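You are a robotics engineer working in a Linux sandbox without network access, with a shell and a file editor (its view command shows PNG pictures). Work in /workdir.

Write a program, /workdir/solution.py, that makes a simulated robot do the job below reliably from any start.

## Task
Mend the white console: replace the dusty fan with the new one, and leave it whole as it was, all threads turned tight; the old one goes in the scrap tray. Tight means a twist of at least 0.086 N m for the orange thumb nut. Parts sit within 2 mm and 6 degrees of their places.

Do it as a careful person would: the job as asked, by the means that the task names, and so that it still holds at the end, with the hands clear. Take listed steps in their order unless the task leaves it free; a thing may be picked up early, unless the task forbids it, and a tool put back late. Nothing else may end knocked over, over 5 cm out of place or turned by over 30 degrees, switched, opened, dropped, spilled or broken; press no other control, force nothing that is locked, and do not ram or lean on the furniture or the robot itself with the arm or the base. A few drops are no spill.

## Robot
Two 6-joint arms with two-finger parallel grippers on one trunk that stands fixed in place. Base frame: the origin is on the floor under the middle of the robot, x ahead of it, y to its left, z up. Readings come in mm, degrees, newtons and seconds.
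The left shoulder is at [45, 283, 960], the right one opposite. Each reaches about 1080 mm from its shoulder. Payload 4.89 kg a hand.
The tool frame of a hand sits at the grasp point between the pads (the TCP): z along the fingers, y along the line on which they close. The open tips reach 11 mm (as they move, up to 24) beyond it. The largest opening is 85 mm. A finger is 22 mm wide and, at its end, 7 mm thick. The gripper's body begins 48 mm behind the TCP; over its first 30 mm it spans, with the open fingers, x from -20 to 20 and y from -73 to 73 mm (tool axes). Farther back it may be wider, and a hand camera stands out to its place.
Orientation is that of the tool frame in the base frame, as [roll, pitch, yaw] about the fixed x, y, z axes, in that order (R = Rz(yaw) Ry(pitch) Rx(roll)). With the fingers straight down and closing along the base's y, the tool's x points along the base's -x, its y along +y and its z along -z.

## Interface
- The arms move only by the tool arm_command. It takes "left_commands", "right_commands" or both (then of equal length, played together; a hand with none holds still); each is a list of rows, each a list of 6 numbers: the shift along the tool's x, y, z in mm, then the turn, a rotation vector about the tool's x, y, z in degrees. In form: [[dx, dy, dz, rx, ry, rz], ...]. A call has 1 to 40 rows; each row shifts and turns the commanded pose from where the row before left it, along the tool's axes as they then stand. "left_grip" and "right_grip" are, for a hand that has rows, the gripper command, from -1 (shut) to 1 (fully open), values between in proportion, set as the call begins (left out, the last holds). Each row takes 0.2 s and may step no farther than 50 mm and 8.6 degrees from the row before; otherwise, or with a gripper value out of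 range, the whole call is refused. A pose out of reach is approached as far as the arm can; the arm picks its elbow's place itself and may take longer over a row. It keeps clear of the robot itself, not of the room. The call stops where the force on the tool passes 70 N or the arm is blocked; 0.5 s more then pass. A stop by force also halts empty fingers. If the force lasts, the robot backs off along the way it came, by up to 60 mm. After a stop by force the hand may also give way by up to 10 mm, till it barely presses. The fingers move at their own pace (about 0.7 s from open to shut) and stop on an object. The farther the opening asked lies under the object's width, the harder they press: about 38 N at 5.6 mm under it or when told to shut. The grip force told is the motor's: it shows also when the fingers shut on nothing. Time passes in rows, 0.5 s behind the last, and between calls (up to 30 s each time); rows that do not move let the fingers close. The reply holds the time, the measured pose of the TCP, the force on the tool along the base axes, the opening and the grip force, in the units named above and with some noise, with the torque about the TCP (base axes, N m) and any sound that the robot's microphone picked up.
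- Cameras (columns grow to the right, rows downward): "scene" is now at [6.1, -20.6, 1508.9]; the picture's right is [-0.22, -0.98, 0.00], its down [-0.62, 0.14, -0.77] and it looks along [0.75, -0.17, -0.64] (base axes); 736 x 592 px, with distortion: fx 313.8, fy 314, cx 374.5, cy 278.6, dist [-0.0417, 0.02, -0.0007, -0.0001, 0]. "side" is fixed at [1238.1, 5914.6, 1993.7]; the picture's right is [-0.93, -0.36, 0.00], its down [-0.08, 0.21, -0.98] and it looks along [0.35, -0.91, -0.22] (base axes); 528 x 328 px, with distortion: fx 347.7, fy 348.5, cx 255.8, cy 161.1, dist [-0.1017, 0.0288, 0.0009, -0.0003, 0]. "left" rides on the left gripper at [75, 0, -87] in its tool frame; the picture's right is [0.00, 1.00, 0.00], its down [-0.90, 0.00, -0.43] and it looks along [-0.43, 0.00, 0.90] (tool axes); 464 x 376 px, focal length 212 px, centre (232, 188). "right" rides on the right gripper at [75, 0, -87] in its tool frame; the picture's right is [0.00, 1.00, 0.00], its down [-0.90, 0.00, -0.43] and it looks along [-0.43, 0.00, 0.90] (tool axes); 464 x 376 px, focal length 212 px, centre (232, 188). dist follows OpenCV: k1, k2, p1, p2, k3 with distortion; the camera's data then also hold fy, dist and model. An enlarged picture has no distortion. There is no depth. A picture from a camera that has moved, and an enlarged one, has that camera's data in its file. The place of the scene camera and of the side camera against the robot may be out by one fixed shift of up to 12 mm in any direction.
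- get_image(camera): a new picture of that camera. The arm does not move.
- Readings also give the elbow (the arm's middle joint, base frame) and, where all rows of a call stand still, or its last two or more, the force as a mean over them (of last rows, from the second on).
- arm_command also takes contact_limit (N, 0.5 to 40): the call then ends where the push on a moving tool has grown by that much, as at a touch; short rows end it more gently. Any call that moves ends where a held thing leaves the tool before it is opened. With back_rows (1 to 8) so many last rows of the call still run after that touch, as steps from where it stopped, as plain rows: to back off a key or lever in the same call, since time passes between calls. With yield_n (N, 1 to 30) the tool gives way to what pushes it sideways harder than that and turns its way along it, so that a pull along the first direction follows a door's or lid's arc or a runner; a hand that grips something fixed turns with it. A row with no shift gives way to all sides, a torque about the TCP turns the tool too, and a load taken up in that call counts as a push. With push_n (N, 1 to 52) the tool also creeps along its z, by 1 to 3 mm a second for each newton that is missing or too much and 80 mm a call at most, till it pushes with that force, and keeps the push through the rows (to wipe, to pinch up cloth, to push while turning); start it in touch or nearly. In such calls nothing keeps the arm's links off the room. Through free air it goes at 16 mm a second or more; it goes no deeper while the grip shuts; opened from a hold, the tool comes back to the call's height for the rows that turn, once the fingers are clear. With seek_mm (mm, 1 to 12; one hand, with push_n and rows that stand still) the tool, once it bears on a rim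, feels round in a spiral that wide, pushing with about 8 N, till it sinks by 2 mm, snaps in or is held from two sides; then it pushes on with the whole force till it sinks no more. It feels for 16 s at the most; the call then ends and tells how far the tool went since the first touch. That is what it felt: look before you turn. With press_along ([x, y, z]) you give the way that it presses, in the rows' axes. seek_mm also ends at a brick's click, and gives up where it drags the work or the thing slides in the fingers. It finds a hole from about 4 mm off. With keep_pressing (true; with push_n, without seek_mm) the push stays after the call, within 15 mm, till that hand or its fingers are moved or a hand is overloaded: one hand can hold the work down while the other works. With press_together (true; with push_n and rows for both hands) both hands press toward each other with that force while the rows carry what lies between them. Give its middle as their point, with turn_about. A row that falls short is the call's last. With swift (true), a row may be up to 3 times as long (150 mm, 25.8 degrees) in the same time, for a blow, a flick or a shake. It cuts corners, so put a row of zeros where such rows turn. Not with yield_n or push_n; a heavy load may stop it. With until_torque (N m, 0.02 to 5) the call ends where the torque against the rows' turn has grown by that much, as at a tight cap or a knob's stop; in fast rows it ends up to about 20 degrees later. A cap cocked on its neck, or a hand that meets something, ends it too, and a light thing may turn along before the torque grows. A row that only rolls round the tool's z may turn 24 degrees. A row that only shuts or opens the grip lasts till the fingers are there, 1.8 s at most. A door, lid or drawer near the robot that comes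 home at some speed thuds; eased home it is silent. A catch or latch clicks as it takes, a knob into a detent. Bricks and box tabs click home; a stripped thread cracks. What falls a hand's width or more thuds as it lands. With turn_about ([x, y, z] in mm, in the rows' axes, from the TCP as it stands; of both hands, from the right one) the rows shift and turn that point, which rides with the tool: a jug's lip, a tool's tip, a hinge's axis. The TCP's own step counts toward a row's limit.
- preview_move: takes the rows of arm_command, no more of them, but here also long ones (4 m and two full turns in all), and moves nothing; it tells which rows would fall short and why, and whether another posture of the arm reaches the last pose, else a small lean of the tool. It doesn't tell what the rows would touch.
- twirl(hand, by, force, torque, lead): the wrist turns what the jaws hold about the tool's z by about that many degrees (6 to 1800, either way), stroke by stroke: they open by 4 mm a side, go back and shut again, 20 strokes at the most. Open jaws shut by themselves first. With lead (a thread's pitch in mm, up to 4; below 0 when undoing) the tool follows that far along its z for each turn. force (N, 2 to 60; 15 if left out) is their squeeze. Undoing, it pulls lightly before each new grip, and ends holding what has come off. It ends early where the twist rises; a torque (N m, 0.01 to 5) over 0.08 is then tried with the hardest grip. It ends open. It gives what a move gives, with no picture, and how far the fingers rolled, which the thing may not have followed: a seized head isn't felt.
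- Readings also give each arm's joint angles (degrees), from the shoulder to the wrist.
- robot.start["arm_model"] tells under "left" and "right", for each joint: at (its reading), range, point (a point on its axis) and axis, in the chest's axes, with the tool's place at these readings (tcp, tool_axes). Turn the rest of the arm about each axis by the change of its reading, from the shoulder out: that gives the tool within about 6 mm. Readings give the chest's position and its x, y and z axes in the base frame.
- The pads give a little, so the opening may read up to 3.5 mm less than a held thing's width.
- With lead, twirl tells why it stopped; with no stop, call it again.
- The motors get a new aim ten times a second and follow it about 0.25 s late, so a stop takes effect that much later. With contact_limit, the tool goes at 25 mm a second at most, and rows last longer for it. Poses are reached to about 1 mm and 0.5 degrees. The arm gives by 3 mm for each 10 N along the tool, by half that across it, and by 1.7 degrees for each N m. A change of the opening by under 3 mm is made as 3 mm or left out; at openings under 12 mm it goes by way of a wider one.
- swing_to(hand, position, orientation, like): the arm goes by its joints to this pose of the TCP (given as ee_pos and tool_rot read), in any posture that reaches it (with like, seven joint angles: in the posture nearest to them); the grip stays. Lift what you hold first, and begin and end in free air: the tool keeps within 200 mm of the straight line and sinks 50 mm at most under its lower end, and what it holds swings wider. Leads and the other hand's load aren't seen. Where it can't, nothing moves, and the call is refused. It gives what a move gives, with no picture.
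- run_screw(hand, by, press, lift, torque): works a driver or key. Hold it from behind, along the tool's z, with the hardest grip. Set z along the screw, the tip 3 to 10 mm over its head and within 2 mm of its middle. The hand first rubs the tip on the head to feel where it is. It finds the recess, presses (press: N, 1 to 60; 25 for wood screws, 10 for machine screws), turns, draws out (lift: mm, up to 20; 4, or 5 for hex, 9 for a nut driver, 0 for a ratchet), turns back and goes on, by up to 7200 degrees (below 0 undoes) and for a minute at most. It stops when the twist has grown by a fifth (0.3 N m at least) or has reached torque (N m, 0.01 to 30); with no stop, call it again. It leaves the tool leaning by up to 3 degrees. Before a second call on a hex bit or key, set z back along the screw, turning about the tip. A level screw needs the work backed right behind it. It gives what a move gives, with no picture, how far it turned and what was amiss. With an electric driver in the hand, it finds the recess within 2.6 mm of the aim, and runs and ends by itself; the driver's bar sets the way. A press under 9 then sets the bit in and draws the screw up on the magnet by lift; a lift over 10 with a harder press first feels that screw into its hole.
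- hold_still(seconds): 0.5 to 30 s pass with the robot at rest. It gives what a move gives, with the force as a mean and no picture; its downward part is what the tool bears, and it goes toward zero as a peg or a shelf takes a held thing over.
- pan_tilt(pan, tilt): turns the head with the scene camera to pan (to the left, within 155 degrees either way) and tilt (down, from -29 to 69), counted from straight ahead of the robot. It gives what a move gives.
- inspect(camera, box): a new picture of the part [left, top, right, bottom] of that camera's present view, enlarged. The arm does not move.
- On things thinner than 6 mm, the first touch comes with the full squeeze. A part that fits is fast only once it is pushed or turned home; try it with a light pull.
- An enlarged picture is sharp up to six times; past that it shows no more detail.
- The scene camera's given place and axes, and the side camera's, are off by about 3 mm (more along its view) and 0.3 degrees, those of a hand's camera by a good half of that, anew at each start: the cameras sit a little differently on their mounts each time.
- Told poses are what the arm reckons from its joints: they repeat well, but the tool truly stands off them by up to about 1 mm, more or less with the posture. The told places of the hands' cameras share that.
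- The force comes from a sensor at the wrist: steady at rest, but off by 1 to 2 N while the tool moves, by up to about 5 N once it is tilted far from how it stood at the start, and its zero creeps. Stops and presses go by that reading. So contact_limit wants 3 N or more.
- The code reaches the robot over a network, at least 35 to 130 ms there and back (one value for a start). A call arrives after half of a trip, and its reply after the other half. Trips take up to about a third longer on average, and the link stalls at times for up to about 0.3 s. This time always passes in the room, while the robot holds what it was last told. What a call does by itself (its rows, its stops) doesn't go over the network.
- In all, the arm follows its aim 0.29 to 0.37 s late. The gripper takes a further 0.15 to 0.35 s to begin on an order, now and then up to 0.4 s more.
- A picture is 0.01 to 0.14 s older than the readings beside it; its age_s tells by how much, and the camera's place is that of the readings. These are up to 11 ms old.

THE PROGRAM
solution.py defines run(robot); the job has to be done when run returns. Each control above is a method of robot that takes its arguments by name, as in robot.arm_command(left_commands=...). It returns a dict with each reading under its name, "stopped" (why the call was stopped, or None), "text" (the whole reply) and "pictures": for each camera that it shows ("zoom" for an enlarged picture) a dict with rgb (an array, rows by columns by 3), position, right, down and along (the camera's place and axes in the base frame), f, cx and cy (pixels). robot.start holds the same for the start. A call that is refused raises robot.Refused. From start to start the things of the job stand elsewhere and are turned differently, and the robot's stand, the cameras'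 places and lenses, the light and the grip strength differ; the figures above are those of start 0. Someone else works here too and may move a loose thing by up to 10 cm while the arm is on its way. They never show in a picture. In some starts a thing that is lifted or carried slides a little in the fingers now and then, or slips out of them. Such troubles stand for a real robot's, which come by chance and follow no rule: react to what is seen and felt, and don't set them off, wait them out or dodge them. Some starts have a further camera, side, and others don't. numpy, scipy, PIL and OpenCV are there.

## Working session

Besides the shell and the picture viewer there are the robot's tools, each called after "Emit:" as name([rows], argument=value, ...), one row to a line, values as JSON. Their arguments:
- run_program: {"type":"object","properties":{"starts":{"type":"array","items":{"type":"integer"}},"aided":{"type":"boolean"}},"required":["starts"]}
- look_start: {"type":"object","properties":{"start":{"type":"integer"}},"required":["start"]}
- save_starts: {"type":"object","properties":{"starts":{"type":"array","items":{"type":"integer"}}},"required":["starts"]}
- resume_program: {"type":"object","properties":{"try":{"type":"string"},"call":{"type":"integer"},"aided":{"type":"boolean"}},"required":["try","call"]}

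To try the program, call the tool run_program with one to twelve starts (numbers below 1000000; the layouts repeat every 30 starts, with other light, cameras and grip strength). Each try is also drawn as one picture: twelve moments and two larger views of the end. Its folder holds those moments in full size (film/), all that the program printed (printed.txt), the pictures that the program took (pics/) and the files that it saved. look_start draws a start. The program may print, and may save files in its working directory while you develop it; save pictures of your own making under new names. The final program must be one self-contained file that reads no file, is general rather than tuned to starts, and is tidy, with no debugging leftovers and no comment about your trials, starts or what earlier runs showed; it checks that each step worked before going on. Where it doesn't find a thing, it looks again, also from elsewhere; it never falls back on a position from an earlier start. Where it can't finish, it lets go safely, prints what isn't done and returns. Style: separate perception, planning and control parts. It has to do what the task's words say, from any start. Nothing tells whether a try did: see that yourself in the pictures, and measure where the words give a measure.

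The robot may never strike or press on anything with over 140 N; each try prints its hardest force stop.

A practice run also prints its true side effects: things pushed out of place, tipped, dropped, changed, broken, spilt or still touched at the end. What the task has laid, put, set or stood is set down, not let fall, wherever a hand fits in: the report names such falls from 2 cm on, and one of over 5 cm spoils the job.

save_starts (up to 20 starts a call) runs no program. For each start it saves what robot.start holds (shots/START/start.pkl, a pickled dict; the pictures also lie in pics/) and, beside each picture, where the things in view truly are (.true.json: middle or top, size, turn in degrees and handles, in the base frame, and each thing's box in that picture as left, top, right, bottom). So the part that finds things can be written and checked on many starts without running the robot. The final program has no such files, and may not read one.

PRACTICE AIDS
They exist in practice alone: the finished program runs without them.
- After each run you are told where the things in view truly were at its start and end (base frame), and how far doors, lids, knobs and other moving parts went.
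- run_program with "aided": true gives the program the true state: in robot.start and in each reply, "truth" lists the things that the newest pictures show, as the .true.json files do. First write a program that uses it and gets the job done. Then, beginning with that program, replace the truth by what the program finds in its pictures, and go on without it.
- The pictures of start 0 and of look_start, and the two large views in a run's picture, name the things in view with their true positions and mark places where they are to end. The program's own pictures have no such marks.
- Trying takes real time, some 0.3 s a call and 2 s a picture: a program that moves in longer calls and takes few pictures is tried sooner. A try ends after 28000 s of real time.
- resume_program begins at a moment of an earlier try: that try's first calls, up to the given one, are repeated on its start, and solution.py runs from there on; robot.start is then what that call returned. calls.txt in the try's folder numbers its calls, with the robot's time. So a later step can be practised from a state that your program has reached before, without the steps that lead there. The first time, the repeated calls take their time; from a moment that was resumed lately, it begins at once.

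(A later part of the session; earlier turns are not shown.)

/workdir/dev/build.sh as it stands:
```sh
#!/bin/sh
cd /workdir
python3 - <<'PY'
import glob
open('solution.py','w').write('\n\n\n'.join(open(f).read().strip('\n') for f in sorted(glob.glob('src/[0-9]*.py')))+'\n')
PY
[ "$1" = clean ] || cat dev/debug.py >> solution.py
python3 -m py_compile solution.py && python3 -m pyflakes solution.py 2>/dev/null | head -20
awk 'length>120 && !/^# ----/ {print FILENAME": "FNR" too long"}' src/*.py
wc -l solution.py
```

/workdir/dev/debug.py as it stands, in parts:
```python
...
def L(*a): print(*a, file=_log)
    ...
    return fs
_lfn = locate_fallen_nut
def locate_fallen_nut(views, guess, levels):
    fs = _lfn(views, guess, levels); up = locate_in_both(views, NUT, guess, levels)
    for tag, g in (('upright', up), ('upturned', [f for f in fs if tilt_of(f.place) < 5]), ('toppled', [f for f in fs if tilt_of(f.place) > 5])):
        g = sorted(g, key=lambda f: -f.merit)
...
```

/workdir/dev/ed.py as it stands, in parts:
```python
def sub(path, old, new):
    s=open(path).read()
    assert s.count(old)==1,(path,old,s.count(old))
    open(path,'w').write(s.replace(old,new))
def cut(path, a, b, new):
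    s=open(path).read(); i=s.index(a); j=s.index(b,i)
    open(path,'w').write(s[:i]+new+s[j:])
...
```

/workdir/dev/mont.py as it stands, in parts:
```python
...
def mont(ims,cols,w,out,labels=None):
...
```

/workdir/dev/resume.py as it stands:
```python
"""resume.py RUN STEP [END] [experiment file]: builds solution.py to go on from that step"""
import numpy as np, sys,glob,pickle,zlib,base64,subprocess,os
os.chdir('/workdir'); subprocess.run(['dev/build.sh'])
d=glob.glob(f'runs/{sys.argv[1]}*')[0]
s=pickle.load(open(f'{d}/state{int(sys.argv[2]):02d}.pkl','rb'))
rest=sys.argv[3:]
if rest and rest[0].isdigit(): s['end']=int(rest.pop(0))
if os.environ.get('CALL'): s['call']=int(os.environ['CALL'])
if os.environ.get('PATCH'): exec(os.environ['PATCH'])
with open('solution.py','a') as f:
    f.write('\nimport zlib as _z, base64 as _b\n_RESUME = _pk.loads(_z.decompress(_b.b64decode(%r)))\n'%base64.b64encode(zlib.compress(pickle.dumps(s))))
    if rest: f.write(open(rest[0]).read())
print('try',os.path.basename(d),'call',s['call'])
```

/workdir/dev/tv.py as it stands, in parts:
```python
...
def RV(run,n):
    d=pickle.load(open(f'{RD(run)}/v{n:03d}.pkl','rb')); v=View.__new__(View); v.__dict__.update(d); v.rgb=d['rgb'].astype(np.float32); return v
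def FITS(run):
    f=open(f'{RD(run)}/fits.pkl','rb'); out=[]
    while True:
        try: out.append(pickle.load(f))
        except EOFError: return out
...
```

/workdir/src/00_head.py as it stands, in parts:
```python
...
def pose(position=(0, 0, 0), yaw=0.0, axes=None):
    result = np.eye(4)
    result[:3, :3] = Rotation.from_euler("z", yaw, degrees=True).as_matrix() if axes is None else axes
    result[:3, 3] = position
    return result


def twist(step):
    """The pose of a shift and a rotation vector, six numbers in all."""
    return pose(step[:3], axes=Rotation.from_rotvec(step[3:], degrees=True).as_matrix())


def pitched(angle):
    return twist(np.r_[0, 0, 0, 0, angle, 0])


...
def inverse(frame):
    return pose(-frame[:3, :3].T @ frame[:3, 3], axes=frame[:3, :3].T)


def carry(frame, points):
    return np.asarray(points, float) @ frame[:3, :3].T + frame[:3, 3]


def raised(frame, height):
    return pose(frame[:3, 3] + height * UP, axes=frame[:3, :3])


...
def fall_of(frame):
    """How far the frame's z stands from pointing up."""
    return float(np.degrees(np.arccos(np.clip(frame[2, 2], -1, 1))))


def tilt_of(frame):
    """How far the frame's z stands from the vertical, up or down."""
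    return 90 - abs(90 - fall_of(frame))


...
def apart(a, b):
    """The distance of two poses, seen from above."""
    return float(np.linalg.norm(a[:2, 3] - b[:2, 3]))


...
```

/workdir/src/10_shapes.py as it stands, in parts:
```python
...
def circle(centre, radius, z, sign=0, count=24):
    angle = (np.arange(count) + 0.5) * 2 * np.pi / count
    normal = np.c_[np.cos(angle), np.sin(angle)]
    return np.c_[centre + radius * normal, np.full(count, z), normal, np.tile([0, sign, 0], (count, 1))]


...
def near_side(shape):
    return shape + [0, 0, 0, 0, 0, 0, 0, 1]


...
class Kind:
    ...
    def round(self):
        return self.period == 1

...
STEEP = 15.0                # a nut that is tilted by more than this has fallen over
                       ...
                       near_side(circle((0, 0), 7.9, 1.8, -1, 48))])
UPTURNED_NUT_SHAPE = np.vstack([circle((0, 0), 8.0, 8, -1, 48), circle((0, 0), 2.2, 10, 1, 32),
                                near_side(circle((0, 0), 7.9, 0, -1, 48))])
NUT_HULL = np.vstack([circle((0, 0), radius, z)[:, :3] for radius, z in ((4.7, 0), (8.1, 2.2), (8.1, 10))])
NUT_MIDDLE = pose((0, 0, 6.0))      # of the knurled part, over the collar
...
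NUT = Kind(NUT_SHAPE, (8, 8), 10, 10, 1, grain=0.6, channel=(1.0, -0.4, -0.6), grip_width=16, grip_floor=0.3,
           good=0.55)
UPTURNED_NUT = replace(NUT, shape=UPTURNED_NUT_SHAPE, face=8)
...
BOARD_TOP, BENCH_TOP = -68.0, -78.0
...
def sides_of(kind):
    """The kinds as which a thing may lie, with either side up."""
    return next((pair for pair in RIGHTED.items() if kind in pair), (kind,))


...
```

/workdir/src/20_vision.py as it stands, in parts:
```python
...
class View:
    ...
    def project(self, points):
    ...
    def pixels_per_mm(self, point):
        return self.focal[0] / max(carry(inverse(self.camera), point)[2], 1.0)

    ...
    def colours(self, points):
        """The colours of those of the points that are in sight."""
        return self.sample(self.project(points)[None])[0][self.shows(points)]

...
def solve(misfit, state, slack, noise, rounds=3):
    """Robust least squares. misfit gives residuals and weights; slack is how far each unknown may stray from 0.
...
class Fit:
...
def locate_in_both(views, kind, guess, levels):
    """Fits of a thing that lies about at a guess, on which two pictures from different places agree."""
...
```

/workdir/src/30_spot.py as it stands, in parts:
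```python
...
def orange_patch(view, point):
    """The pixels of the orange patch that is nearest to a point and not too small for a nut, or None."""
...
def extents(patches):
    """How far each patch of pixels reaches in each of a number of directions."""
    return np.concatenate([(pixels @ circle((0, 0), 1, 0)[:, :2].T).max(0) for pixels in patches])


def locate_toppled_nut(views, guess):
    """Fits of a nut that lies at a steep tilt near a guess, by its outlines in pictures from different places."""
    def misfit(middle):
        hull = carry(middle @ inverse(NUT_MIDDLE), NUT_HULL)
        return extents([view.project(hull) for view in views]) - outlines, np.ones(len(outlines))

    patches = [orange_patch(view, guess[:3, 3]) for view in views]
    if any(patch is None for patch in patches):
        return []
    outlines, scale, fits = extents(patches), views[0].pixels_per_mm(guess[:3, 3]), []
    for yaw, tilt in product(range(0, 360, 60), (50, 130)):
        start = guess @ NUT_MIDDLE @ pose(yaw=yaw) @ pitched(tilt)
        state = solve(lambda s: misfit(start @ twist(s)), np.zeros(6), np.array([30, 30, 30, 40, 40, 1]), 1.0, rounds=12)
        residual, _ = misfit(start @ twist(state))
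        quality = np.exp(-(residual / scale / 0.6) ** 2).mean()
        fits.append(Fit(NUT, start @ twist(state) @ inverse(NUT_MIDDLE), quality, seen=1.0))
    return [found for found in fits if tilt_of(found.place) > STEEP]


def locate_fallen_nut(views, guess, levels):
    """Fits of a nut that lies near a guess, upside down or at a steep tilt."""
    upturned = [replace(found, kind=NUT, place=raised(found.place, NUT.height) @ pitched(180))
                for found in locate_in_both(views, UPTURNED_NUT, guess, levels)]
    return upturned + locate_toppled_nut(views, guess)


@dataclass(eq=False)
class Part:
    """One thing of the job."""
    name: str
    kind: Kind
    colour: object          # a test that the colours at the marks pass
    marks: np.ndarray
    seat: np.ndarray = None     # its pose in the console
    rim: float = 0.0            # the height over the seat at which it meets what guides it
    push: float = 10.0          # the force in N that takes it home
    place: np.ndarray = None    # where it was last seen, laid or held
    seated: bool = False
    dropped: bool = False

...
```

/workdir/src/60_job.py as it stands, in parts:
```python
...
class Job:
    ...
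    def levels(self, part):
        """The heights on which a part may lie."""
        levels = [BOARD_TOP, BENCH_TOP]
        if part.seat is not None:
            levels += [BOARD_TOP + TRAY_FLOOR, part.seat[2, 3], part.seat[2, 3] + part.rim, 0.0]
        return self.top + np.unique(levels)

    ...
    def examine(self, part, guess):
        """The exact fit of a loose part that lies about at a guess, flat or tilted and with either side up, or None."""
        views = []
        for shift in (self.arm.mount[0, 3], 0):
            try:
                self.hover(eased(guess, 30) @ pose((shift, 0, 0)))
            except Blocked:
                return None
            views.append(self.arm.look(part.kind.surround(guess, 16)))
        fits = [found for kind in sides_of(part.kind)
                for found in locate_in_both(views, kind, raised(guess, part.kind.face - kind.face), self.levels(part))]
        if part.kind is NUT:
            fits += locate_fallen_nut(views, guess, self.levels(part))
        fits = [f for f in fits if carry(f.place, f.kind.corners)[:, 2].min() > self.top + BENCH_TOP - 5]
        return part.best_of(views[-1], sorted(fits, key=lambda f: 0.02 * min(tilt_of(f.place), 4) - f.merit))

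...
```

```bash
cd /workdir; cat > /tmp/e.py <<'EOF'
exec(open('dev/ed.py').read())
sub(S,'''UPTURNED_NUT_SHAPE = np.vstack([circle((0, 0), 8.0, 8, -1, 48), circle((0, 0), 2.2, 10, 1, 32),
                                near_side(circle((0, 0), 7.9, 0, -1, 48))])''','''UPTURNED_NUT_SHAPE = np.vstack([circle((0, 0), 8.0, 8, -1, 48), circle((0, 0), 2.2, 10, 1, 32),
                                circle((0, 0), 4.7, 10, 0, 24), near_side(circle((0, 0), 7.9, 0, -1, 48))])''')
cut(T,'def locate_toppled_nut','@dataclass(eq=False)\nclass Part','''def locate_toppled_nut(views, guess):
    """Fits of a nut that lies at a steep tilt near a guess, by its outlines in pictures from different places."""
    def misfit(middle):
        hull = carry(middle @ inverse(NUT_MIDDLE), NUT_HULL)
        return extents([view.project(hull) for view in views]) - outlines, np.ones(len(outlines))

    patches = [orange_patch(view, guess[:3, 3]) for view in views]
    if any(patch is None for patch in patches):
        return []
    outlines, scale, fits = extents(patches), views[0].pixels_per_mm(guess[:3, 3]), []
    slack = np.array([30, 30, 30, 40, 40, 1])
    for yaw, tilt in product(range(0, 360, 60), (50, 130)):
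        start = guess @ NUT_MIDDLE @ pose(yaw=yaw) @ pitched(tilt)
        middle = start @ twist(solve(lambda s: misfit(start @ twist(s)), np.zeros(6), slack, 1.0, rounds=12))
        quality = 0.9 * np.exp(-(misfit(middle)[0] / scale / 0.6) ** 2).mean()    # outlines tell less than edges
        fits.append(Fit(NUT, middle @ inverse(NUT_MIDDLE), quality, seen=1.0))
    return sorted((found for found in fits if tilt_of(found.place) > STEEP), key=lambda found: -found.merit)


def locate_nut(views, guess, levels):
    """Fits of a nut that lies near a guess: upright, upside down or toppled."""
    fits = locate_toppled_nut(views, guess)
    outlined = [pose((found.place @ NUT_MIDDLE)[:3, 3]) @ inverse(NUT_MIDDLE) for found in fits[:1]]
    for place in [guess, *[place for place in outlined if apart(place, guess) > 10]]:
        fits += locate_in_both(views, NUT, place, levels)
        fits += [replace(found, kind=NUT, place=raised(found.place, NUT.height) @ pitched(180))
                 for found in locate_in_both(views, UPTURNED_NUT, place, levels)]
    return fits


def locate_loose(views, kind, guess, levels):
    """Fits of a thing that lies near a guess, with any side up."""
    if kind is NUT:
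        return locate_nut(views, guess, levels)
    return [found for side in sides_of(kind)
            for found in locate_in_both(views, side, raised(guess, kind.face - side.face), levels)]


''')
sub(J,'''        fits = [found for kind in sides_of(part.kind)
                for found in locate_in_both(views, kind, raised(guess, part.kind.face - kind.face), self.levels(part))]
        if part.kind is NUT:
            fits += locate_fallen_nut(views, guess, self.levels(part))
        fits = [f for f in fits if carry(f.place, f.kind.corners)[:, 2].min() > self.top + BENCH_TOP - 5]
''','''        fits = [found for found in locate_loose(views, part.kind, guess, self.levels(part))
                if carry(found.place, found.kind.corners)[:, 2].min() > self.top + BENCH_TOP - 5]
''')
s=open('dev/debug.py').read()
s=s.replace('''_lfn = locate_fallen_nut
def locate_fallen_nut(views, guess, levels):
    fs = _lfn(views, guess, levels); up = locate_in_both(views, NUT, guess, levels)
    for tag, g in (('upright', up), ('upturned', [f for f in fs if tilt_of(f.place) < 5]),''','''_lfn = locate_nut
def locate_nut(views, guess, levels):
    fs = _lfn(views, guess, levels)
    for tag, g in (('upright', [f for f in fs if fall_of(f.place) < 5]), ('upturned', [f for f in fs if fall_of(f.place) > 175]),''')
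open('dev/debug.py','w').write(s)
EOF
cat dev/ed.py; python3 /tmp/e.py; sed -n 76,125p src/30_spot.py
cat > dev/t13.py <<'EOF'
exec(open('dev/tv.py').read())
import sys
from multiprocessing import Pool
def one(run):
    out=[]
    run=run[5:]; F=[f for f in FITS(run) if f[1]=='NUT' and len(f[2])>1 and f[3][0]==14]
    ns=sorted({f[0] for f in F}); G={f[0]:f[2][-1] for f in F[::-1]}
    for a,b in zip(ns[::2],ns[1::2]):
        vs=[RV(run,a),RV(run,b)]; g=G[a]; top=vs[0].console[2,3]; lv=top+np.array([-78,-68,-64,-25,-17,0.])
        fs=locate_nut(vs,g,lv)
        up,dn,tp=[max([f.merit for f in fs if t(fall_of(f.place))],default=0) for t in (lambda a:a<5,lambda a:a>175,lambda a:5<a<175)]
        out.append('%s %d %.2f %.2f %.2f %s'%(run,a,up,dn,tp,'<<<' if up-max(dn,tp)<0.15 else ''))
    return out
for o in Pool(4).map(one,sorted(sum((glob.glob('runs/'+p) for p in sys.argv[1:]),[]))):
    for l in o: print(l)
EOF
nproc; python3 dev/t13.py '04[129]_*' '05[01]_*' | paste - - - -
```

```text
def sub(path, old, new):
    s=open(path).read()
    assert s.count(old)==1,(path,old,s.count(old))
    open(path,'w').write(s.replace(old,new))
def cut(path, a, b, new):
    s=open(path).read(); i=s.index(a); j=s.index(b,i)
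    open(path,'w').write(s[:i]+new+s[j:])
H='src/00_head.py'; S='src/10_shapes.py'; V='src/20_vision.py'; T='src/30_spot.py'; P='src/40_plan.py'; A='src/50_arm.py'; J='src/60_job.py'


def locate_toppled_nut(views, guess):
    """Fits of a nut that lies at a steep tilt near a guess, by its outlines in pictures from different places."""
    def misfit(middle):
        hull = carry(middle @ inverse(NUT_MIDDLE), NUT_HULL)
        return extents([view.project(hull) for view in views]) - outlines, np.ones(len(outlines))

    patches = [orange_patch(view, guess[:3, 3]) for view in views]
    if any(patch is None for patch in patches):
        return []
    outlines, scale, fits = extents(patches), views[0].pixels_per_mm(guess[:3, 3]), []
    slack = np.array([30, 30, 30, 40, 40, 1])
    for yaw, tilt in product(range(0, 360, 60), (50, 130)):
        start = guess @ NUT_MIDDLE @ pose(yaw=yaw) @ pitched(tilt)
        middle = start @ twist(solve(lambda s: misfit(start @ twist(s)), np.zeros(6), slack, 1.0, rounds=12))
        quality = 0.9 * np.exp(-(misfit(middle)[0] / scale / 0.6) ** 2).mean()    # outlines tell less than edges
        fits.append(Fit(NUT, middle @ inverse(NUT_MIDDLE), quality, seen=1.0))
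    return sorted((found for found in fits if tilt_of(found.place) > STEEP), key=lambda found: -found.merit)


def locate_nut(views, guess, levels):
    """Fits of a nut that lies near a guess: upright, upside down or toppled."""
    fits = locate_toppled_nut(views, guess)
    outlined = [pose((found.place @ NUT_MIDDLE)[:3, 3]) @ inverse(NUT_MIDDLE) for found in fits[:1]]
    for place in [guess, *[place for place in outlined if apart(place, guess) > 10]]:
        fits += locate_in_both(views, NUT, place, levels)
        fits += [replace(found, kind=NUT, place=raised(found.place, NUT.height) @ pitched(180))
                 for found in locate_in_both(views, UPTURNED_NUT, place, levels)]
    return fits


def locate_loose(views, kind, guess, levels):
    """Fits of a thing that lies near a guess, with any side up."""
    if kind is NUT:
        return locate_nut(views, guess, levels)
    return [found for side in sides_of(kind)
            for found in locate_in_both(views, side, raised(guess, kind.face - side.face), levels)]


@dataclass(eq=False)
class Part:
    """One thing of the job."""
    name: str
    kind: Kind
    colour: object          # a test that the colours at the marks pass
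    marks: np.ndarray
    seat: np.ndarray = None     # its pose in the console
    rim: float = 0.0            # the height over the seat at which it meets what guides it
    push: float = 10.0          # the force in N that takes it home
2
041_start53 39 0.96 0.67 0.57 	041_start53 44 0.95 0.63 0.53 	041_start54 39 0.96 0.66 0.55 	041_start54 44 0.95 0.68 0.62 
041_start55 39 0.97 0.67 0.61 	041_start55 44 0.92 0.59 0.61 	041_start56 39 0.93 0.66 0.60 	041_start56 44 0.97 0.67 0.58 
041_start58 39 0.91 0.58 0.54 	041_start58 44 0.83 0.59 0.54 	041_start59 39 0.92 0.66 0.55 	041_start59 44 0.86 0.62 0.60 
041_start60 39 0.98 0.67 0.55 	041_start60 44 0.96 0.67 0.55 	041_start60 46 0.01 0.00 0.00 <<<	041_start60 48 0.00 0.00 0.00 <<<
041_start60 51 0.97 0.67 0.54 	041_start61 39 0.92 0.67 0.65 	041_start61 44 0.92 0.68 0.63 	041_start62 39 0.98 0.67 0.55 
041_start62 44 0.96 0.65 0.57 	041_start63 39 0.90 0.55 0.55 	041_start63 44 0.88 0.57 0.55 	041_start64 42 0.94 0.61 0.57 
041_start64 47 0.98 0.68 0.61 	041_start65 39 0.95 0.67 0.61 	041_start65 41 0.00 0.01 0.00 <<<	041_start65 43 0.00 0.00 0.00 <<<
041_start65 46 0.92 0.68 0.59 	041_start65 51 0.96 0.63 0.59 	042_start66 43 0.89 0.65 0.59 	042_start66 48 0.89 0.58 0.59 
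042_start67 42 0.94 0.65 0.60 	042_start67 47 0.92 0.62 0.58 	042_start68 42 0.98 0.68 0.68 	042_start68 47 0.90 0.67 0.61 
042_start69 39 0.97 0.61 0.61 	042_start69 44 0.97 0.64 0.56 	042_start70 39 0.93 0.66 0.52 	042_start70 41 0.00 0.00 0.00 <<<
042_start70 43 0.00 0.00 0.00 <<<	042_start70 46 0.96 0.66 0.49 	042_start70 51 0.95 0.56 0.51 	042_start71 42 0.95 0.66 0.57 
042_start71 47 0.97 0.67 0.52 	042_start72 42 0.87 0.63 0.65 	042_start72 47 0.97 0.68 0.59 	042_start75 39 0.97 0.64 0.56 
042_start75 44 0.96 0.67 0.58 	042_start76 42 0.93 0.60 0.61 	042_start76 47 0.96 0.65 0.57 	042_start77 39 0.96 0.65 0.50 
042_start77 44 0.97 0.67 0.58 	049_start78 39 0.95 0.65 0.55 	049_start78 44 0.93 0.58 0.55 	049_start79 49 0.88 0.60 0.52 
049_start79 54 0.92 0.66 0.54 	049_start80 42 0.90 0.66 0.61 	049_start80 47 0.97 0.66 0.63 	049_start80 50 0.12 0.11 0.57 <<<
049_start80 52 0.16 0.15 0.73 <<<	049_start80 56 0.96 0.65 0.58 	049_start81 39 0.97 0.65 0.59 	049_start81 44 0.88 0.67 0.60 
049_start82 39 0.98 0.68 0.56 	049_start82 44 0.91 0.59 0.56 	049_start83 42 0.98 0.68 0.57 	049_start83 47 0.96 0.65 0.55 
049_start84 39 0.97 0.67 0.55 	049_start84 44 0.96 0.66 0.53 	049_start85 39 0.96 0.67 0.63 	049_start85 44 0.96 0.67 0.60 
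049_start86 42 0.96 0.66 0.56 	049_start86 47 0.97 0.66 0.60 	049_start87 39 0.96 0.67 0.55 	049_start87 44 0.89 0.64 0.62 
049_start88 39 0.95 0.67 0.56 	049_start88 44 0.95 0.67 0.58 	049_start89 42 0.95 0.65 0.55 	049_start89 47 0.97 0.67 0.53 
050_start84 1 0.95 0.60 0.60 	050_start84 5 0.27 0.28 0.71 <<<	050_start84 7 0.20 0.29 0.71 <<<	050_start84 11 0.26 0.29 0.67 <<<
050_start84 13 0.24 0.30 0.72 <<<	050_start84 16 0.28 0.28 0.68 <<<	050_start84 18 0.25 0.29 0.75 <<<	050_start84 21 0.28 0.30 0.70 <<<
050_start84 23 0.23 0.29 0.73 <<<	050_start84 26 0.25 0.27 0.70 <<<	050_start84 28 0.21 0.32 0.74 <<<	050_start84 34 0.26 0.25 0.69 <<<
050_start84 36 0.25 0.29 0.80 <<<	050_start84 39 0.26 0.29 0.72 <<<	050_start84 41 0.24 0.26 0.78 <<<	051_start84 1 0.94 0.62 0.55 
051_start84 3 0.92 0.65 0.73 	051_start84 5 0.25 0.23 0.77 <<<	051_start84 7 0.86 0.69 0.74 <<<	051_start84 9 0.28 0.25 0.78 <<<
051_start84 11 0.97 0.60 0.70 	051_start84 13 0.94 0.67 0.72 		
```

```bash
cd /workdir; cat > /tmp/t.py <<'EOF'
exec(open('dev/tv.py').read())
ims=[];L=[]
for run,n in (('051_start84',7),('051_start84',8),('051_start84',4),('049_start80',50),('049_start80',51),('049_start80',52)):
    v=RV(run,n); ims.append(np.clip(v.rgb[:,:,::-1],0,255).astype(np.uint8)); L.append(f'{run} {n}')
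mont(ims,3,520,'dev/t.png',L)
for n in (7,8):
    v=RV('051_start84',n); c=v.console@pose((-99.51,0.65,0))
    for z in (8,10):
        print(n,z,[ (r,np.round(np.median(v.colours(carry(c,circle((0,0),r,z,0,48)[:,:3])),0)).astype(int).tolist()) for r in np.arange(1,8.6,.5)])
EOF
python3 /tmp/t.py
```

```text
7 8 [(np.float64(1.0), [23, 8, 6]), (np.float64(1.5), [19, 5, 4]), (np.float64(2.0), [60, 24, 18]), (np.float64(2.5), [185, 81, 53]), (np.float64(3.0), [188, 83, 56]), (np.float64(3.5), [187, 82, 55]), (np.float64(4.0), [188, 83, 55]), (np.float64(4.5), [188, 84, 57]), (np.float64(5.0), [180, 80, 55]), (np.float64(5.5), [164, 71, 51]), (np.float64(6.0), [170, 75, 53]), (np.float64(6.5), [179, 79, 55]), (np.float64(7.0), [185, 80, 55]), (np.float64(7.5), [186, 83, 59]), (np.float64(8.0), [174, 84, 59]), (np.float64(8.5), [109, 90, 88])]
7 10 [(np.float64(1.0), [23, 7, 6]), (np.float64(1.5), [22, 7, 5]), (np.float64(2.0), [59, 35, 29]), (np.float64(2.5), [186, 82, 55]), (np.float64(3.0), [188, 83, 56]), (np.float64(3.5), [188, 82, 55]), (np.float64(4.0), [188, 83, 55]), (np.float64(4.5), [187, 84, 57]), (np.float64(5.0), [176, 81, 56]), (np.float64(5.5), [165, 72, 52]), (np.float64(6.0), [173, 76, 53]), (np.float64(6.5), [180, 79, 54]), (np.float64(7.0), [185, 81, 55]), (np.float64(7.5), [183, 82, 57]), (np.float64(8.0), [168, 86, 64]), (np.float64(8.5), [68, 61, 63])]
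8 8 [(np.float64(1.0), [46, 14, 7]), (np.float64(1.5), [76, 25, 9]), (np.float64(2.0), [90, 31, 12]), (np.float64(2.5), [183, 73, 36]), (np.float64(3.0), [183, 72, 36]), (np.float64(3.5), [183, 72, 37]), (np.float64(4.0), [183, 71, 36]), (np.float64(4.5), [166, 63, 33]), (np.float64(5.0), [164, 60, 31]), (np.float64(5.5), [164, 63, 33]), (np.float64(6.0), [166, 64, 33]), (np.float64(6.5), [173, 67, 34]), (np.float64(7.0), [182, 71, 34]), (np.float64(7.5), [186, 71, 35]), (np.float64(8.0), [165, 84, 62]), (np.float64(8.5), [136, 76, 55])]
8 10 [(np.float64(1.0), [73, 25, 10]), (np.float64(1.5), [75, 25, 9]), (np.float64(2.0), [77, 23, 7]), (np.float64(2.5), [178, 74, 42]), (np.float64(3.0), [178, 69, 35]), (np.float64(3.5), [179, 70, 35]), (np.float64(4.0), [180, 71, 36]), (np.float64(4.5), [180, 71, 36]), (np.float64(5.0), [162, 60, 30]), (np.float64(5.5), [149, 55, 29]), (np.float64(6.0), [162, 62, 33]), (np.float64(6.5), [172, 65, 33]), (np.float64(7.0), [179, 71, 36]), (np.float64(7.5), [179, 74, 37]), (np.float64(8.0), [161, 76, 37]), (np.float64(8.5), [151, 76, 41])]
```

View /workdir/dev/t.png

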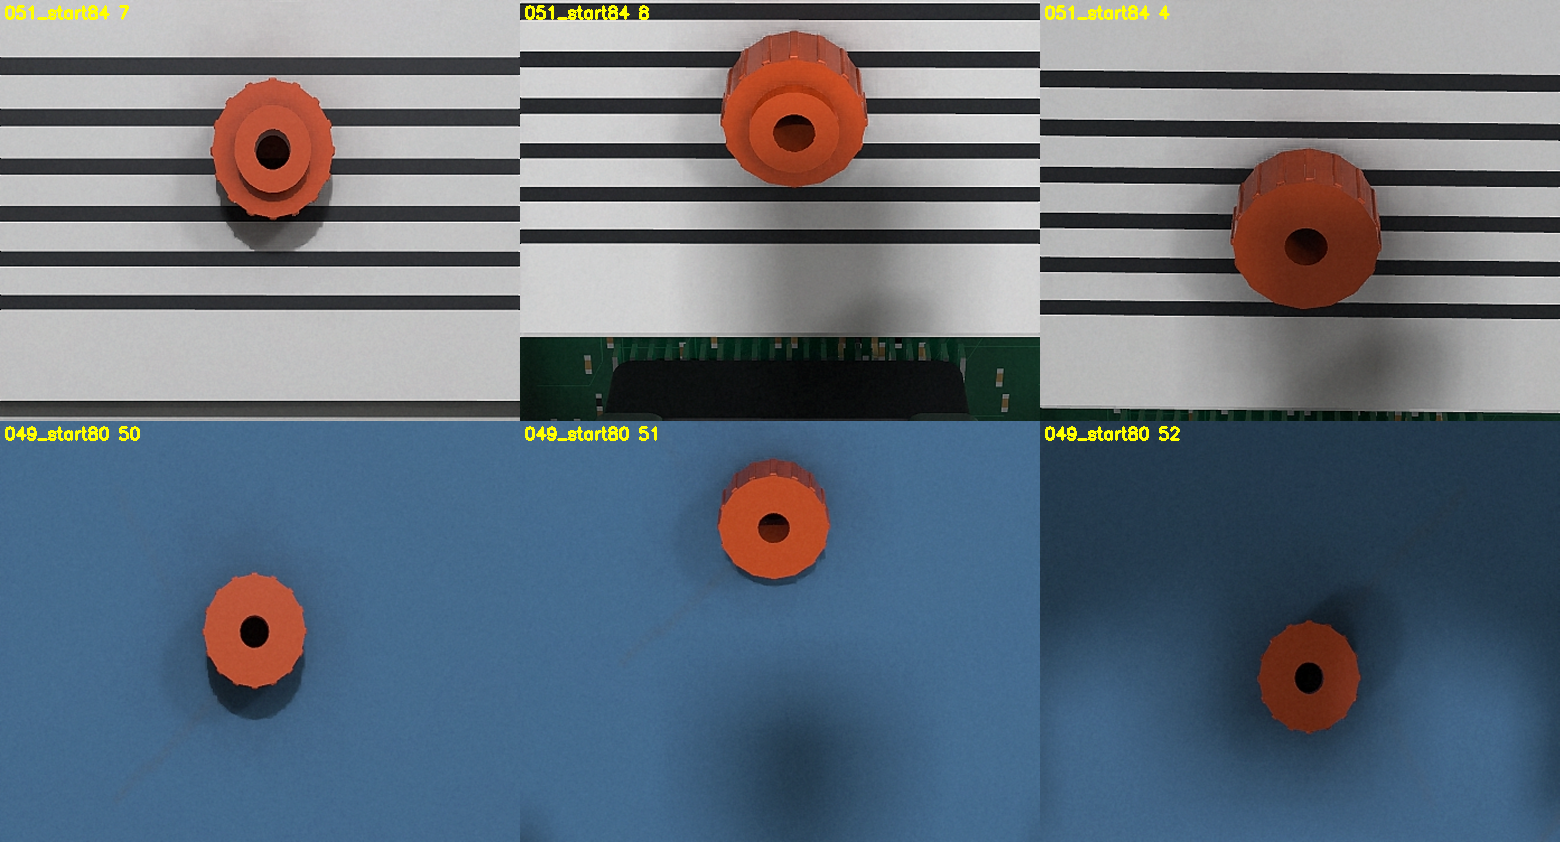

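```bash
cd /workdir; cat > /tmp/e.py <<'EOF'
exec(open('dev/ed.py').read())
sub(S,'''                                circle((0, 0), 4.7, 10, 0, 24), near_side(circle((0, 0), 7.9, 0, -1, 48))])''','''                                near_side(circle((0, 0), 7.9, 0, -1, 48))])''')
sub(T,'''        fits += [replace(found, kind=NUT, place=raised(found.place, NUT.height) @ pitched(180))
''','''        fits += [Fit(NUT, raised(found.place, NUT.height) @ pitched(180), 0.97 * found.quality, found.seen)
''')
EOF
python3 /tmp/e.py; grep -n "view 4[89] \|view 5[0-6]\|fit v5[0-6]\|TRUE thumb\|!!\|^examine\|^find" runs/049_start80/log.txt | tail -40
cat > /tmp/t.py <<'EOF'
exec(open('dev/tv.py').read())
run='049_start80'
for a in (50,52):
    F=[f for f in FITS(run) if f[0]==a]; vs=[RV(run,a),RV(run,a+1)]; g=F[0][2][-1]; C=inverse(vs[0].console)
    print('guess',(C@g)[:3,3])
    for f in locate_toppled_nut(vs,g)[:2]: print(f.merit,(C@f.place@NUT_MIDDLE)[:3,3])
EOF
python3 /tmp/t.py
```

```text
333:examine scrap tray t344 #169
341:find dusty fan t348 #174
342:examine dusty fan t348 #174
354:find new fan t354 #178
355:examine new fan t354 #178
402:find guard t393 #201
403:examine guard t393 #201
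452:find second nut t432 #226
453:examine second nut t432 #226
549:find first nut t557 #283
550:examine first nut t557 #283
554:  #287 view 48 zoom
572:!! lower_over_seat Mishap the first nut slipped out of the fingers
573:!! put_in Mishap the first nut slipped out of the fingers
576:find first nut t578 #296
580:examine first nut t580 #298
582:  #300 view 50 zoom
584:  #302 view 51 zoom
585:    fit v50 NUT [-279.45  -44.17  -16.93] y0.00 t0.06 vs guess [-0.86  0.33  8.    0.    0.    0.  ] q [0.25, 0.22, 0.2, 0.17] seen 0.57 0.1s
586:    fit v51 NUT [-291.84  -45.86  -28.94] y-0.00 t0.06 vs guess [-13.24  -1.34  -4.01  -0.    -0.    -0.  ] q [0.16, 0.11, 0.09, 0.07] seen 0.77 0.1s
587:examine first nut t584 #302
590:  #305 view 52 zoom
592:  #307 view 53 zoom
593:    fit v52 NUT [-280.02  -45.22  -28.94] y-180.00 t0.06 vs guess [ 1.42  0.7  -4.01  0.   -0.    0.  ] q [0.18, 0.15, 0.15, 0.12] seen 0.57 0.1s
594:    fit v53 NUT [-264.24  -43.14  -24.93] y179.93 t0.06 vs guess [-14.36  -1.37  -0.     0.     0.    -0.07] q [0.26, 0.21, 0.21, 0.19] seen 0.77 0.1s
597:  #310 view 54
598:    fit v54 NUT [ 28.14  26.21 -28.34] y2.56 t10.01 vs guess [152.49  64.22  49.69   5.19  -8.6    2.92] q [0.85, 0.85, 0.84, 0.82] seen 0.79 0.5s
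600:  #312 view 55
601:    fit v55 NUT [-280.28  -45.68  -71.3 ] y0.18 t6.49 vs guess [25.02 -5.29  6.63 -0.07 -6.49  0.17] q [1.0, 1.0, 1.0, 1.0] seen 0.75 0.4s
602:examine first nut t597 #312
604:  #314 view 56 zoom
607:    fit v56 NUT [-281.98  -45.52  -67.92] y0.67 t0.06 vs guess [-1.71  0.14 10.    0.    0.    0.67] q [1.0, 1.0, 0.42, 0.41] seen 0.57 0.1s
701:find dust filter t724 #372
702:examine dust filter t724 #372
742:find hatch t760 #393
743:examine hatch t760 #393
783:find scrap tray t794 #413
784:examine scrap tray t794 #413
791:find dusty fan t797 #417
792:examine dusty fan t797 #417
guess [-278.6   -44.52  -28.94]
0.5650338950226901 [-281.63  -45.46  -60.79]
0.5617459682390372 [-281.65  -45.54  -60.77]
guess [-278.6   -44.52  -28.94]
0.7314728983503268 [-282.23  -45.66  -62.51]
0.7314438940088366 [-282.37  -45.66  -62.65]
```

```bash
cd /workdir; cat > /tmp/e.py <<'EOF'
exec(open('dev/ed.py').read())
sub(T,"if apart(place, guess) > 10]]","if np.linalg.norm((place - guess)[:3, 3]) > 10]]")
EOF
python3 /tmp/e.py; python3 dev/t13.py '049_start8[0-3]' '051_*' | paste - - - -; python3 dev/resume.py 049_start84 11 dev/ex/nutdrop.py
```

```text
049_start80 42 0.90 0.82 0.61 <<<	049_start80 47 0.97 0.83 0.63 <<<	049_start80 50 0.97 0.83 0.57 <<<	049_start80 52 0.95 0.83 0.73 <<<
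049_start80 56 0.96 0.82 0.58 <<<	049_start81 39 0.97 0.82 0.59 <<<	049_start81 44 0.88 0.83 0.60 <<<	049_start82 39 0.98 0.83 0.56 <<<
049_start82 44 0.91 0.78 0.56 <<<	049_start83 42 0.98 0.83 0.57 <<<	049_start83 47 0.96 0.76 0.55 	051_start84 1 0.94 0.83 0.55 <<<
051_start84 3 0.92 0.80 0.73 <<<	051_start84 5 0.27 0.23 0.77 <<<	051_start84 7 0.87 0.95 0.74 <<<	051_start84 9 0.28 0.23 0.78 <<<
051_start84 11 0.97 0.77 0.70 	051_start84 13 0.94 0.82 0.72 <<<		
1943 solution.py
try 049_start84 call 265
```

Emit:
resume_program(try="049_start84", call=265, aided=true)

```text
start 84: the program ran to its end; ended at 955 s after 217 calls; force stops 0; side effects: none; picture: runs/052_start84/film.png
truly, at the start (base frame, mm): new fan middle [489.0, 105.0, 757.0], turned 17.0 degrees; fan hatch middle [746.0, -4.0, 821.0], turned -45.0 degrees; scrap top [661.0, 216.0, 754.0], turned -45.0 degrees; yellow small plug middle [569.0, 358.0, 749.0], turned 135.0 degrees; blue flat plug middle [548.0, 391.0, 749.0], turned 135.0 degrees; scrap tray middle [661.0, 216.0, 762.0], turned -45.0 degrees; purple small plug middle [513.0, 410.0, 749.0], turned 135.0 degrees; red flat plug middle [493.0, 443.0, 749.0], turned 135.0 degrees; green small plug middle [459.0, 463.0, 749.0], turned 135.0 degrees; white console middle [746.0, -4.0, 784.0], turned -45.0 degrees; yellow lead middle [669.0, 458.0, 747.0]; blue lead middle [649.0, 492.0, 747.0]; purple lead middle [613.0, 510.0, 747.0]; lead mat middle [617.0, 514.0, 742.0], turned -45.0 degrees; red lead middle [594.0, 544.0, 747.0]; console work board middle [767.0, 18.0, 749.0], turned -45.0 degrees
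truly, at the end (base frame, mm): new fan middle [512.0, 125.0, 757.0], turned 45.0 degrees; fan guard middle [605.0, 115.0, 755.0], turned -45.0 degrees; dust filter middle [397.0, 252.0, 747.0], turned -45.0 degrees; orange thumb nut middle [761.0, 41.0, 777.0], turned 70.0 degrees; orange thumb nut middle [564.0, 164.0, 755.0], turned 157.0 degrees; fan hatch middle [907.0, -209.0, 759.0], turned -45.0 degrees; dusty fan middle [661.0, 217.0, 761.0], turned -45.0 degrees; scrap top [661.0, 216.0, 754.0], turned -45.0 degrees; white console middle [746.0, -4.0, 784.0], turned -45.0 degrees; console work board middle [767.0, 18.0, 749.0], turned -45.0 degrees; scrap tray middle [661.0, 216.0, 762.0], turned -45.0 degrees; console leaflet middle [939.0, 357.0, 873.0], turned -40.0 degrees; green lead middle [559.0, 563.0, 747.0]; green small plug middle [459.0, 463.0, 749.0], turned 135.0 degrees
tray [-215.35   94.98  -68.87] y0.01 t0.11 fan [ -0.07   1.2  -41.57] y-0.06 t0.09 [('hatch', '[259.86 -30.52 -68.09] y-0.02 t0.11'), ('dust filter', '[-427.57  -66.6   -77.52] y0.00 t0.11'), ('first nut', '[-160.34  -83.14  -68.59] y0.13 t0.11'), ('second nut', '[ 24.85  24.94 -25.  ] y-1.88 t0.01'), ('guard', '[ -0.06   1.   -26.99] y0.12 t0.16')]
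DROP first nut -100 0 1 call 281 -> [ 25.62  23.94 -24.69] y-125.87 t0.11 tilt 0
    back in 22s, 13 calls, views 3-6 [-162.28  -48.53   26.55] y-105.87 t0.11 tilt 2
DROP first nut -200 0 -1 call 299 -> [-104.42   -0.36    0.43] y-102.87 t0.11 tilt 0
    back in 20s, 14 calls, views 7-10 [-104.41   -0.31   24.43] y-102.87 t0.11 tilt 0
DROP first nut -220 0 1 call 318 -> [-289.72   -0.91  -67.46] y-138.87 t0.11 tilt 0
    back in 24s, 14 calls, views 11-14 [-290.38   -0.04   24.54] y-139.87 t0.11 tilt 2
DROP first nut -95 30 -1 call 337 -> [-20.4   41.47 -45.69] y115.13 t0.11 tilt 180
Setback: something is in the way of the fingers at the first nut.
Setback: something is in the way of the fingers at the first nut.
Setback: something is in the way of the fingers at the first nut.
Setback: something is in the way of the fingers at the first nut.
Setback: something is in the way of the fingers at the first nut.
Setback: something is in the way of the fingers at the first nut.
Setback: something is in the way of the fingers at the first nut.
Stopped: something is in the way of the fingers at the first nut. Not done: experiment.
time 955.0 calls 482 views 45
```

```bash
cd /workdir; awk '/DROP first nut -95/{f=1} f' runs/052_start84/log.txt | cut -c1-230 | head -90; python3 - <<'EOF'
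exec(open('dev/tv.py').read())
ims=[];L=[]
for n in range(15,21):
    v=RV('052',n); ims.append(np.clip(v.rgb[:,:,::-1],0,255).astype(np.uint8)); L.append(f'{n}')
mont(ims,3,520,'dev/t.png',L)
EOF
```

```text
DROP first nut -95 30 [-20.4   41.47 -45.69] y115.13 t0.11 tilt 180
take first nut t677 #337
find first nut t677 #337
  #338 t679  n3 {'t_grip': 1.0} [-155.67   30.57  159.6 ] y0.03 t0.12 j78 F [0.2, -0.4, 0.7] Tz -0.01 w 85.1 0.0 
  #339 view 16
    fit v16 NUT [ 27.72  25.01 -27.34] y-6.42 t3.64 vs guess [221.5   -5.73  50.72   1.69  -3.31  -6.37] q [0.83, 0.82, 0.76, 0.73] seen 0.78 0.4s
examine first nut t679 #339
  #340 t681  n7 {'t_grip': 1.0} [40.68 40.73 49.77] y0.03 t0.38 j65 F [0.0, -1.2, 0.6] Tz 0.0 w 85.1 0.1 
  #341 view 17 zoom
  #342 t683  n4 {'t_grip': 1.0} [-34.49  41.61  49.82] y0.03 t0.12 j70 F [0.4, -1.5, 1.0] Tz 0.0 w 85.1 0.0 
  #343 view 18 zoom
    fit v17 NUT [-21.99  42.51 -17.06] y-0.13 t0.11 vs guess [12.63  1.24  8.   -0.   -0.   -0.13] q [0.37, 0.35, 0.35, 0.23] seen 0.71 0.1s
    fit v18 NUT [-38.12  42.42 -17.06] y2.36 t0.11 vs guess [-3.5   1.15  8.   -0.   -0.    2.36] q [0.3, 0.25, 0.22, 0.2] seen 0.77 0.1s
    fit v17 UPTURNED_NUT [-22.14  42.46 -27.94] y7.50 t0.11 vs guess [12.48  1.2  -2.88 -0.   -0.    7.5 ] q [0.39, 0.31, 0.29, 0.18] seen 0.74 0.1s
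    fit v18 UPTURNED_NUT [-32.48  42.41 -25.06] y-0.02 t0.11 vs guess [ 2.13  1.15  0.   -0.    0.   -0.02] q [0.27, 0.23, 0.22, 0.21] seen 0.80 0.1s
    fit v17 NUT [-20.9   42.53 -47.9 ] y45.05 t0.11 vs guess [-0.11  0.11  0.   -0.   -0.   -0.09] q [0.8, 0.38] seen 0.71 0.0s
    fit v18 NUT [-20.8   42.47 -47.9 ] y45.04 t0.11 vs guess [-0.09  0.   -0.    0.    0.   -0.1 ] q [0.78, 0.4] seen 0.77 0.0s
    fit v17 UPTURNED_NUT [-20.76  42.53 -47.9 ] y46.26 t0.11 vs guess [-0.01  0.01 -0.   -0.   -0.    1.12] q [0.79, 0.35] seen 0.74 0.0s
    fit v18 UPTURNED_NUT [-19.82  42.48 -47.89] y62.60 t0.11 vs guess [ 0.61 -0.69  0.    0.    0.   17.46] q [0.86, 0.44] seen 0.80 0.0s
    NUT upright 0.78 [-20.92  42.48 -41.67] axis [0. 0. 1.] other 0.00
    NUT upturned 0.90 [-20.95  42.47 -41.65] axis [-0. -0. -1.] other 0.00
    NUT toppled 0.80 [-20.74  42.54 -41.9 ] axis [ 0.77  0.01 -0.64] other 0.80
recover first nut t683 #343
dig_out first nut t683 #343
take_out second nut t683 #343
take second nut t683 #343
  #344 t686  n4 {'t_grip': 1.0} [-1.01 -0.17 50.27] y0.03 t0.12 j67 F [0.7, -0.6, 0.8] Tz 0.0 w 85.1 0.1 
  #345 view 19
    fit v19 CONSOLE [0.15 0.1  0.01] y-0.03 t0.03 vs guess [ 0.15  0.1   0.01 -0.01 -0.03 -0.03] q [1.0, 0.89, 0.89, 0.87] seen 0.96 0.1s
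  #346 view 20 zoom
    fit v20 NUT [ 25.  25. -25.] y-0.35 t0.00 vs guess [-0.   -0.   -0.    0.    0.   -0.35] q [0.97, 0.95, 0.19] seen 0.78 0.0s
unscrew second nut t686 #346
  #347 t688  n3 {'t_grip': 1.0} [25.37 24.4  49.09] y-0.44 t0.39 j66 F [0.2, -0.9, 0.0] Tz -0.01 w 85.1 0.0 
  #348 t690  n5 {} [25.94 24.97 49.69] y-101.94 t0.72 j168 F [0.5, -0.7, 0.4] Tz 0.0 w 85.1 0.0 
  #349 t692  n3 {'t_grip': -0.36} [24.24 25.39 49.59] y-101.84 t0.30 j168 F [-0.4, -1.4, 0.9] Tz -0.01 w 26.9 0.0 
  #350 t695  n9 {'_limit': 6} [25.41 24.84 14.29] y-101.84 t0.31 j168 F [-0.3, -1.1, 1.0] Tz 0.01 w 26.9 0.1 
  #351 t697  n6 {'_limit': 6} [25.32 24.6   0.89] y-101.84 t0.39 j168 F [0.0, -0.8, 1.2] Tz 0.02 w 26.9 0.0 
  #352 t701  n15 {'t_grip': -1.0} [24.9  24.74  1.39] y-126.04 t0.21 j-168 F [-3.8, -1.7, 3.3] Tz 0.0 w 14.7 42.7 
      TRUE orange thumb nut [ 25.44  23.85 -24.71] y-149.84 t0.11 tilt 0 {}
  #353 t705  n15 {'t_grip': -0.44} [25.68 25.38  1.09] y-102.14 t0.06 j168 F [-0.2, -1.4, 0.8] Tz 0.0 w 23.9 0.0 
      TRUE fan guard [  1.47  -1.67 -26.64] y0.16 t0.11 tilt 0 {}
  #354 t710  n15 {'t_grip': -1.0} [25.11 25.24  1.39] y-126.04 t0.23 j-168 F [-0.3, 0.5, 0.1] Tz -0.02 w 16.1 43.0 
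      TRUE orange thumb nut [ 25.44  23.86 -23.71] y-173.84 t0.11 tilt 0 {}
  #355 t714  n15 {'t_grip': -0.44} [25.32 25.03  0.99] y-102.14 t0.12 j168 F [-0.2, -1.0, 0.8] Tz -0.01 w 23.7 0.1 
  #356 t718  n15 {'t_grip': -1.0} [24.97 24.96  1.59] y-126.04 t0.14 j-168 F [-1.0, -0.3, 2.0] Tz -0.02 w 14.7 42.8 
      TRUE orange thumb nut [ 25.44  23.86 -22.71] y166.16 t0.11 tilt 0 {}
  #357 t723  n15 {'t_grip': -0.44} [25.61 25.31  2.59] y-102.14 t0.17 j168 F [0.3, -1.0, 0.4] Tz -0.02 w 23.9 0.0 
  #358 t727  n15 {'t_grip': -1.0} [25.4  25.24  3.09] y-125.94 t0.11 j-168 F [-0.6, -0.4, 3.4] Tz -0.02 w 16.1 43.0 
      TRUE new fan [  1.46  -1.7  -41.64] y90.16 t0.11 tilt 0 {}
      TRUE orange thumb nut [ 25.44  23.86 -22.71] y142.16 t0.11 tilt 0 {}
      TRUE white console [  0.72  -1.03 -67.64] y0.16 t0.11 tilt 0 {}
  #359 t731  n15 {'t_grip': -0.44} [25.68 25.1   2.09] y-102.34 t0.39 j168 F [-0.1, -0.9, 0.2] Tz 0.0 w 23.7 0.0 
  #360 t735  n15 {'t_grip': -1.0} [25.18 25.03  2.79] y-126.04 t0.29 j-168 F [-0.6, -0.9, 2.6] Tz -0.02 w 14.7 42.8 
      TRUE orange thumb nut [ 25.45  23.86 -21.71] y121.16 t0.11 tilt 0 {}
  #361 t736  n2 {} [25.18 25.03  2.79] y-126.04 t0.29 j-168 F [0.6, -1.0, -4.0] Tz 0.01 w 14.7 43.3 
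  #362 t741  n15 {'t_grip': -0.44} [25.54 25.24  3.59] y-102.24 t0.11 j168 F [0.0, -1.0, 0.6] Tz 0.0 w 23.9 0.0 
  #363 t745  n15 {'t_grip': -1.0} [25.11 25.24  3.99] y-125.84 t0.09 j-168 F [-0.4, -0.2, 3.4] Tz -0.02 w 16.1 42.8 
      TRUE orange thumb nut [ 25.45  23.86 -20.71] y96.16 t0.11 tilt 0 {}
  #364 t747  n2 {} [25.18 25.31  3.99] y-125.94 t0.09 j-168 F [0.3, -0.6, -4.0] Tz 0.0 w 16.1 43.1 
  #365 t751  n15 {'t_grip': -0.44} [25.4  25.53  3.89] y-102.04 t0.33 j168 F [0.8, -0.7, 0.7] Tz -0.01 w 23.7 0.1 
  #366 t756  n15 {'t_grip': -1.0} [25.47 25.03  4.79] y-125.94 t0.23 j-168 F [0.2, -0.5, 0.2] Tz 0.01 w 14.7 43.2 
      TRUE orange thumb nut [ 25.45  23.86 -20.71] y76.16 t0.11 tilt 0 {}
  #367 t757  n2 {} [25.61 25.04  6.69] y-126.04 t0.23 j-168 F [0.8, -0.6, -0.1] Tz 0.0 w 14.7 43.2 
      TRUE orange thumb nut [ 25.45  23.86 -18.71] y76.16 t0.11 tilt 0 {}
  #368 t759  n5 {'_limit': 9.6} [25.62 25.05 17.69] y-126.04 t0.23 j-168 F [-0.1, -0.8, 0.4] Tz -0.01 w 14.7 42.8 
      TRUE orange thumb nut [25.46 23.88 -7.71] y76.16 t0.11 tilt 0 {}
  #369 t760  n2 {} [25.66 24.97 50.09] y-126.04 t0.23 j-168 F [0.3, -0.6, -0.2] Tz -0.01 w 14.7 42.5 
      TRUE orange thumb nut [25.49 23.93 24.29] y76.16 t0.11 tilt 1 {}
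lay_aside  t760 #369
  #370 t763  n10 {} [25.44 25.04 50.09] y0.16 t0.41 j66 F [0.3, -0.9, 0.9] Tz -0.01 w 14.7 43.0 
      TRUE orange thumb nut [26.2  24.64 24.29] y-157.84 t0.11 tilt 0 {}
  #371 t765  n8 {} [-247.82  -11.1    48.73] y0.06 t0.17 j84 F [0.2, -1.1, 0.9] Tz 0.0 w 14.7 42.9 
      TRUE orange thumb nut [-246.65  -11.49   23.63] y-157.84 t0.11 tilt 1 {}
set_down  t765 #371
  #372 t767  n4 {} [-248.02  -11.48  -11.97] y0.06 t0.21 j84 F [0.5, -0.8, 1.0] Tz 0.01 w 14.7 43.0 
      TRUE orange thumb nut [-246.71  -11.59  -37.37] y-157.84 t0.11 tilt 1 {}
  #373 t771  n18 {'_limit': 4.0} [-247.99  -11.18  -42.27] y0.06 t0.25 j84 F [0.5, -1.4, 2.5] Tz 0.0 w 14.7 42.8 stopped in row 15 touch
      TRUE orange thumb nut [-246.74  -11.64  -67.37] y-157.84 t0.11 tilt 1 {}
  #374 t772  n1 {'t_grip': -0.36} [-247.99  -11.18  -42.37] y0.06 t0.25 j84 F [0.8, -1.3, 1.4] Tz 0.01 w 26.9 0.0 
      TRUE orange thumb nut [-246.74  -11.64  -67.37] y-157.84 t0.11 tilt 0 {}
  #375 t774  n2 {} [-247.74  -10.92  -11.97] y0.06 t0.34 j84 F [0.3, -1.2, 0.2] Tz 0.0 w 26.9 0.0 
take_out guard t774 #375
take guard t774 #375
  #376 t775  n3 {} [-247.82  -10.96   50.43] y0.06 t0.25 j84 F [-0.1, -1.8, -0.1] Tz -0.01 w 26.9 0.0 
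  #377 t777  n8 {'t_grip': 1.0} [-0.15 -0.28 48.86] y0.06 t0.25 j67 F [-0.3, -1.9, 0.9] Tz 0.01 w 85.1 0.1 
  #378 view 21
    fit v21 CONSOLE [ 0.27 -0.03  0.09] y0.03 t0.04 vs guess [ 0.27 -0.03  0.09  0.02 -0.03  0.03] q [1.0, 0.89, 0.89, 0.88] seen 0.95 0.1s
  #379 view 22 zoom
    fit v22 GUARD [  0.55  -0.36 -26.91] y-0.05 t0.14 vs guess [ 0.55 -0.36  0.09 -0.   -0.14 -0.05] q [0.9, 0.43, 0.37] seen 1.00 0.1s
close_on guard t777 #379
```

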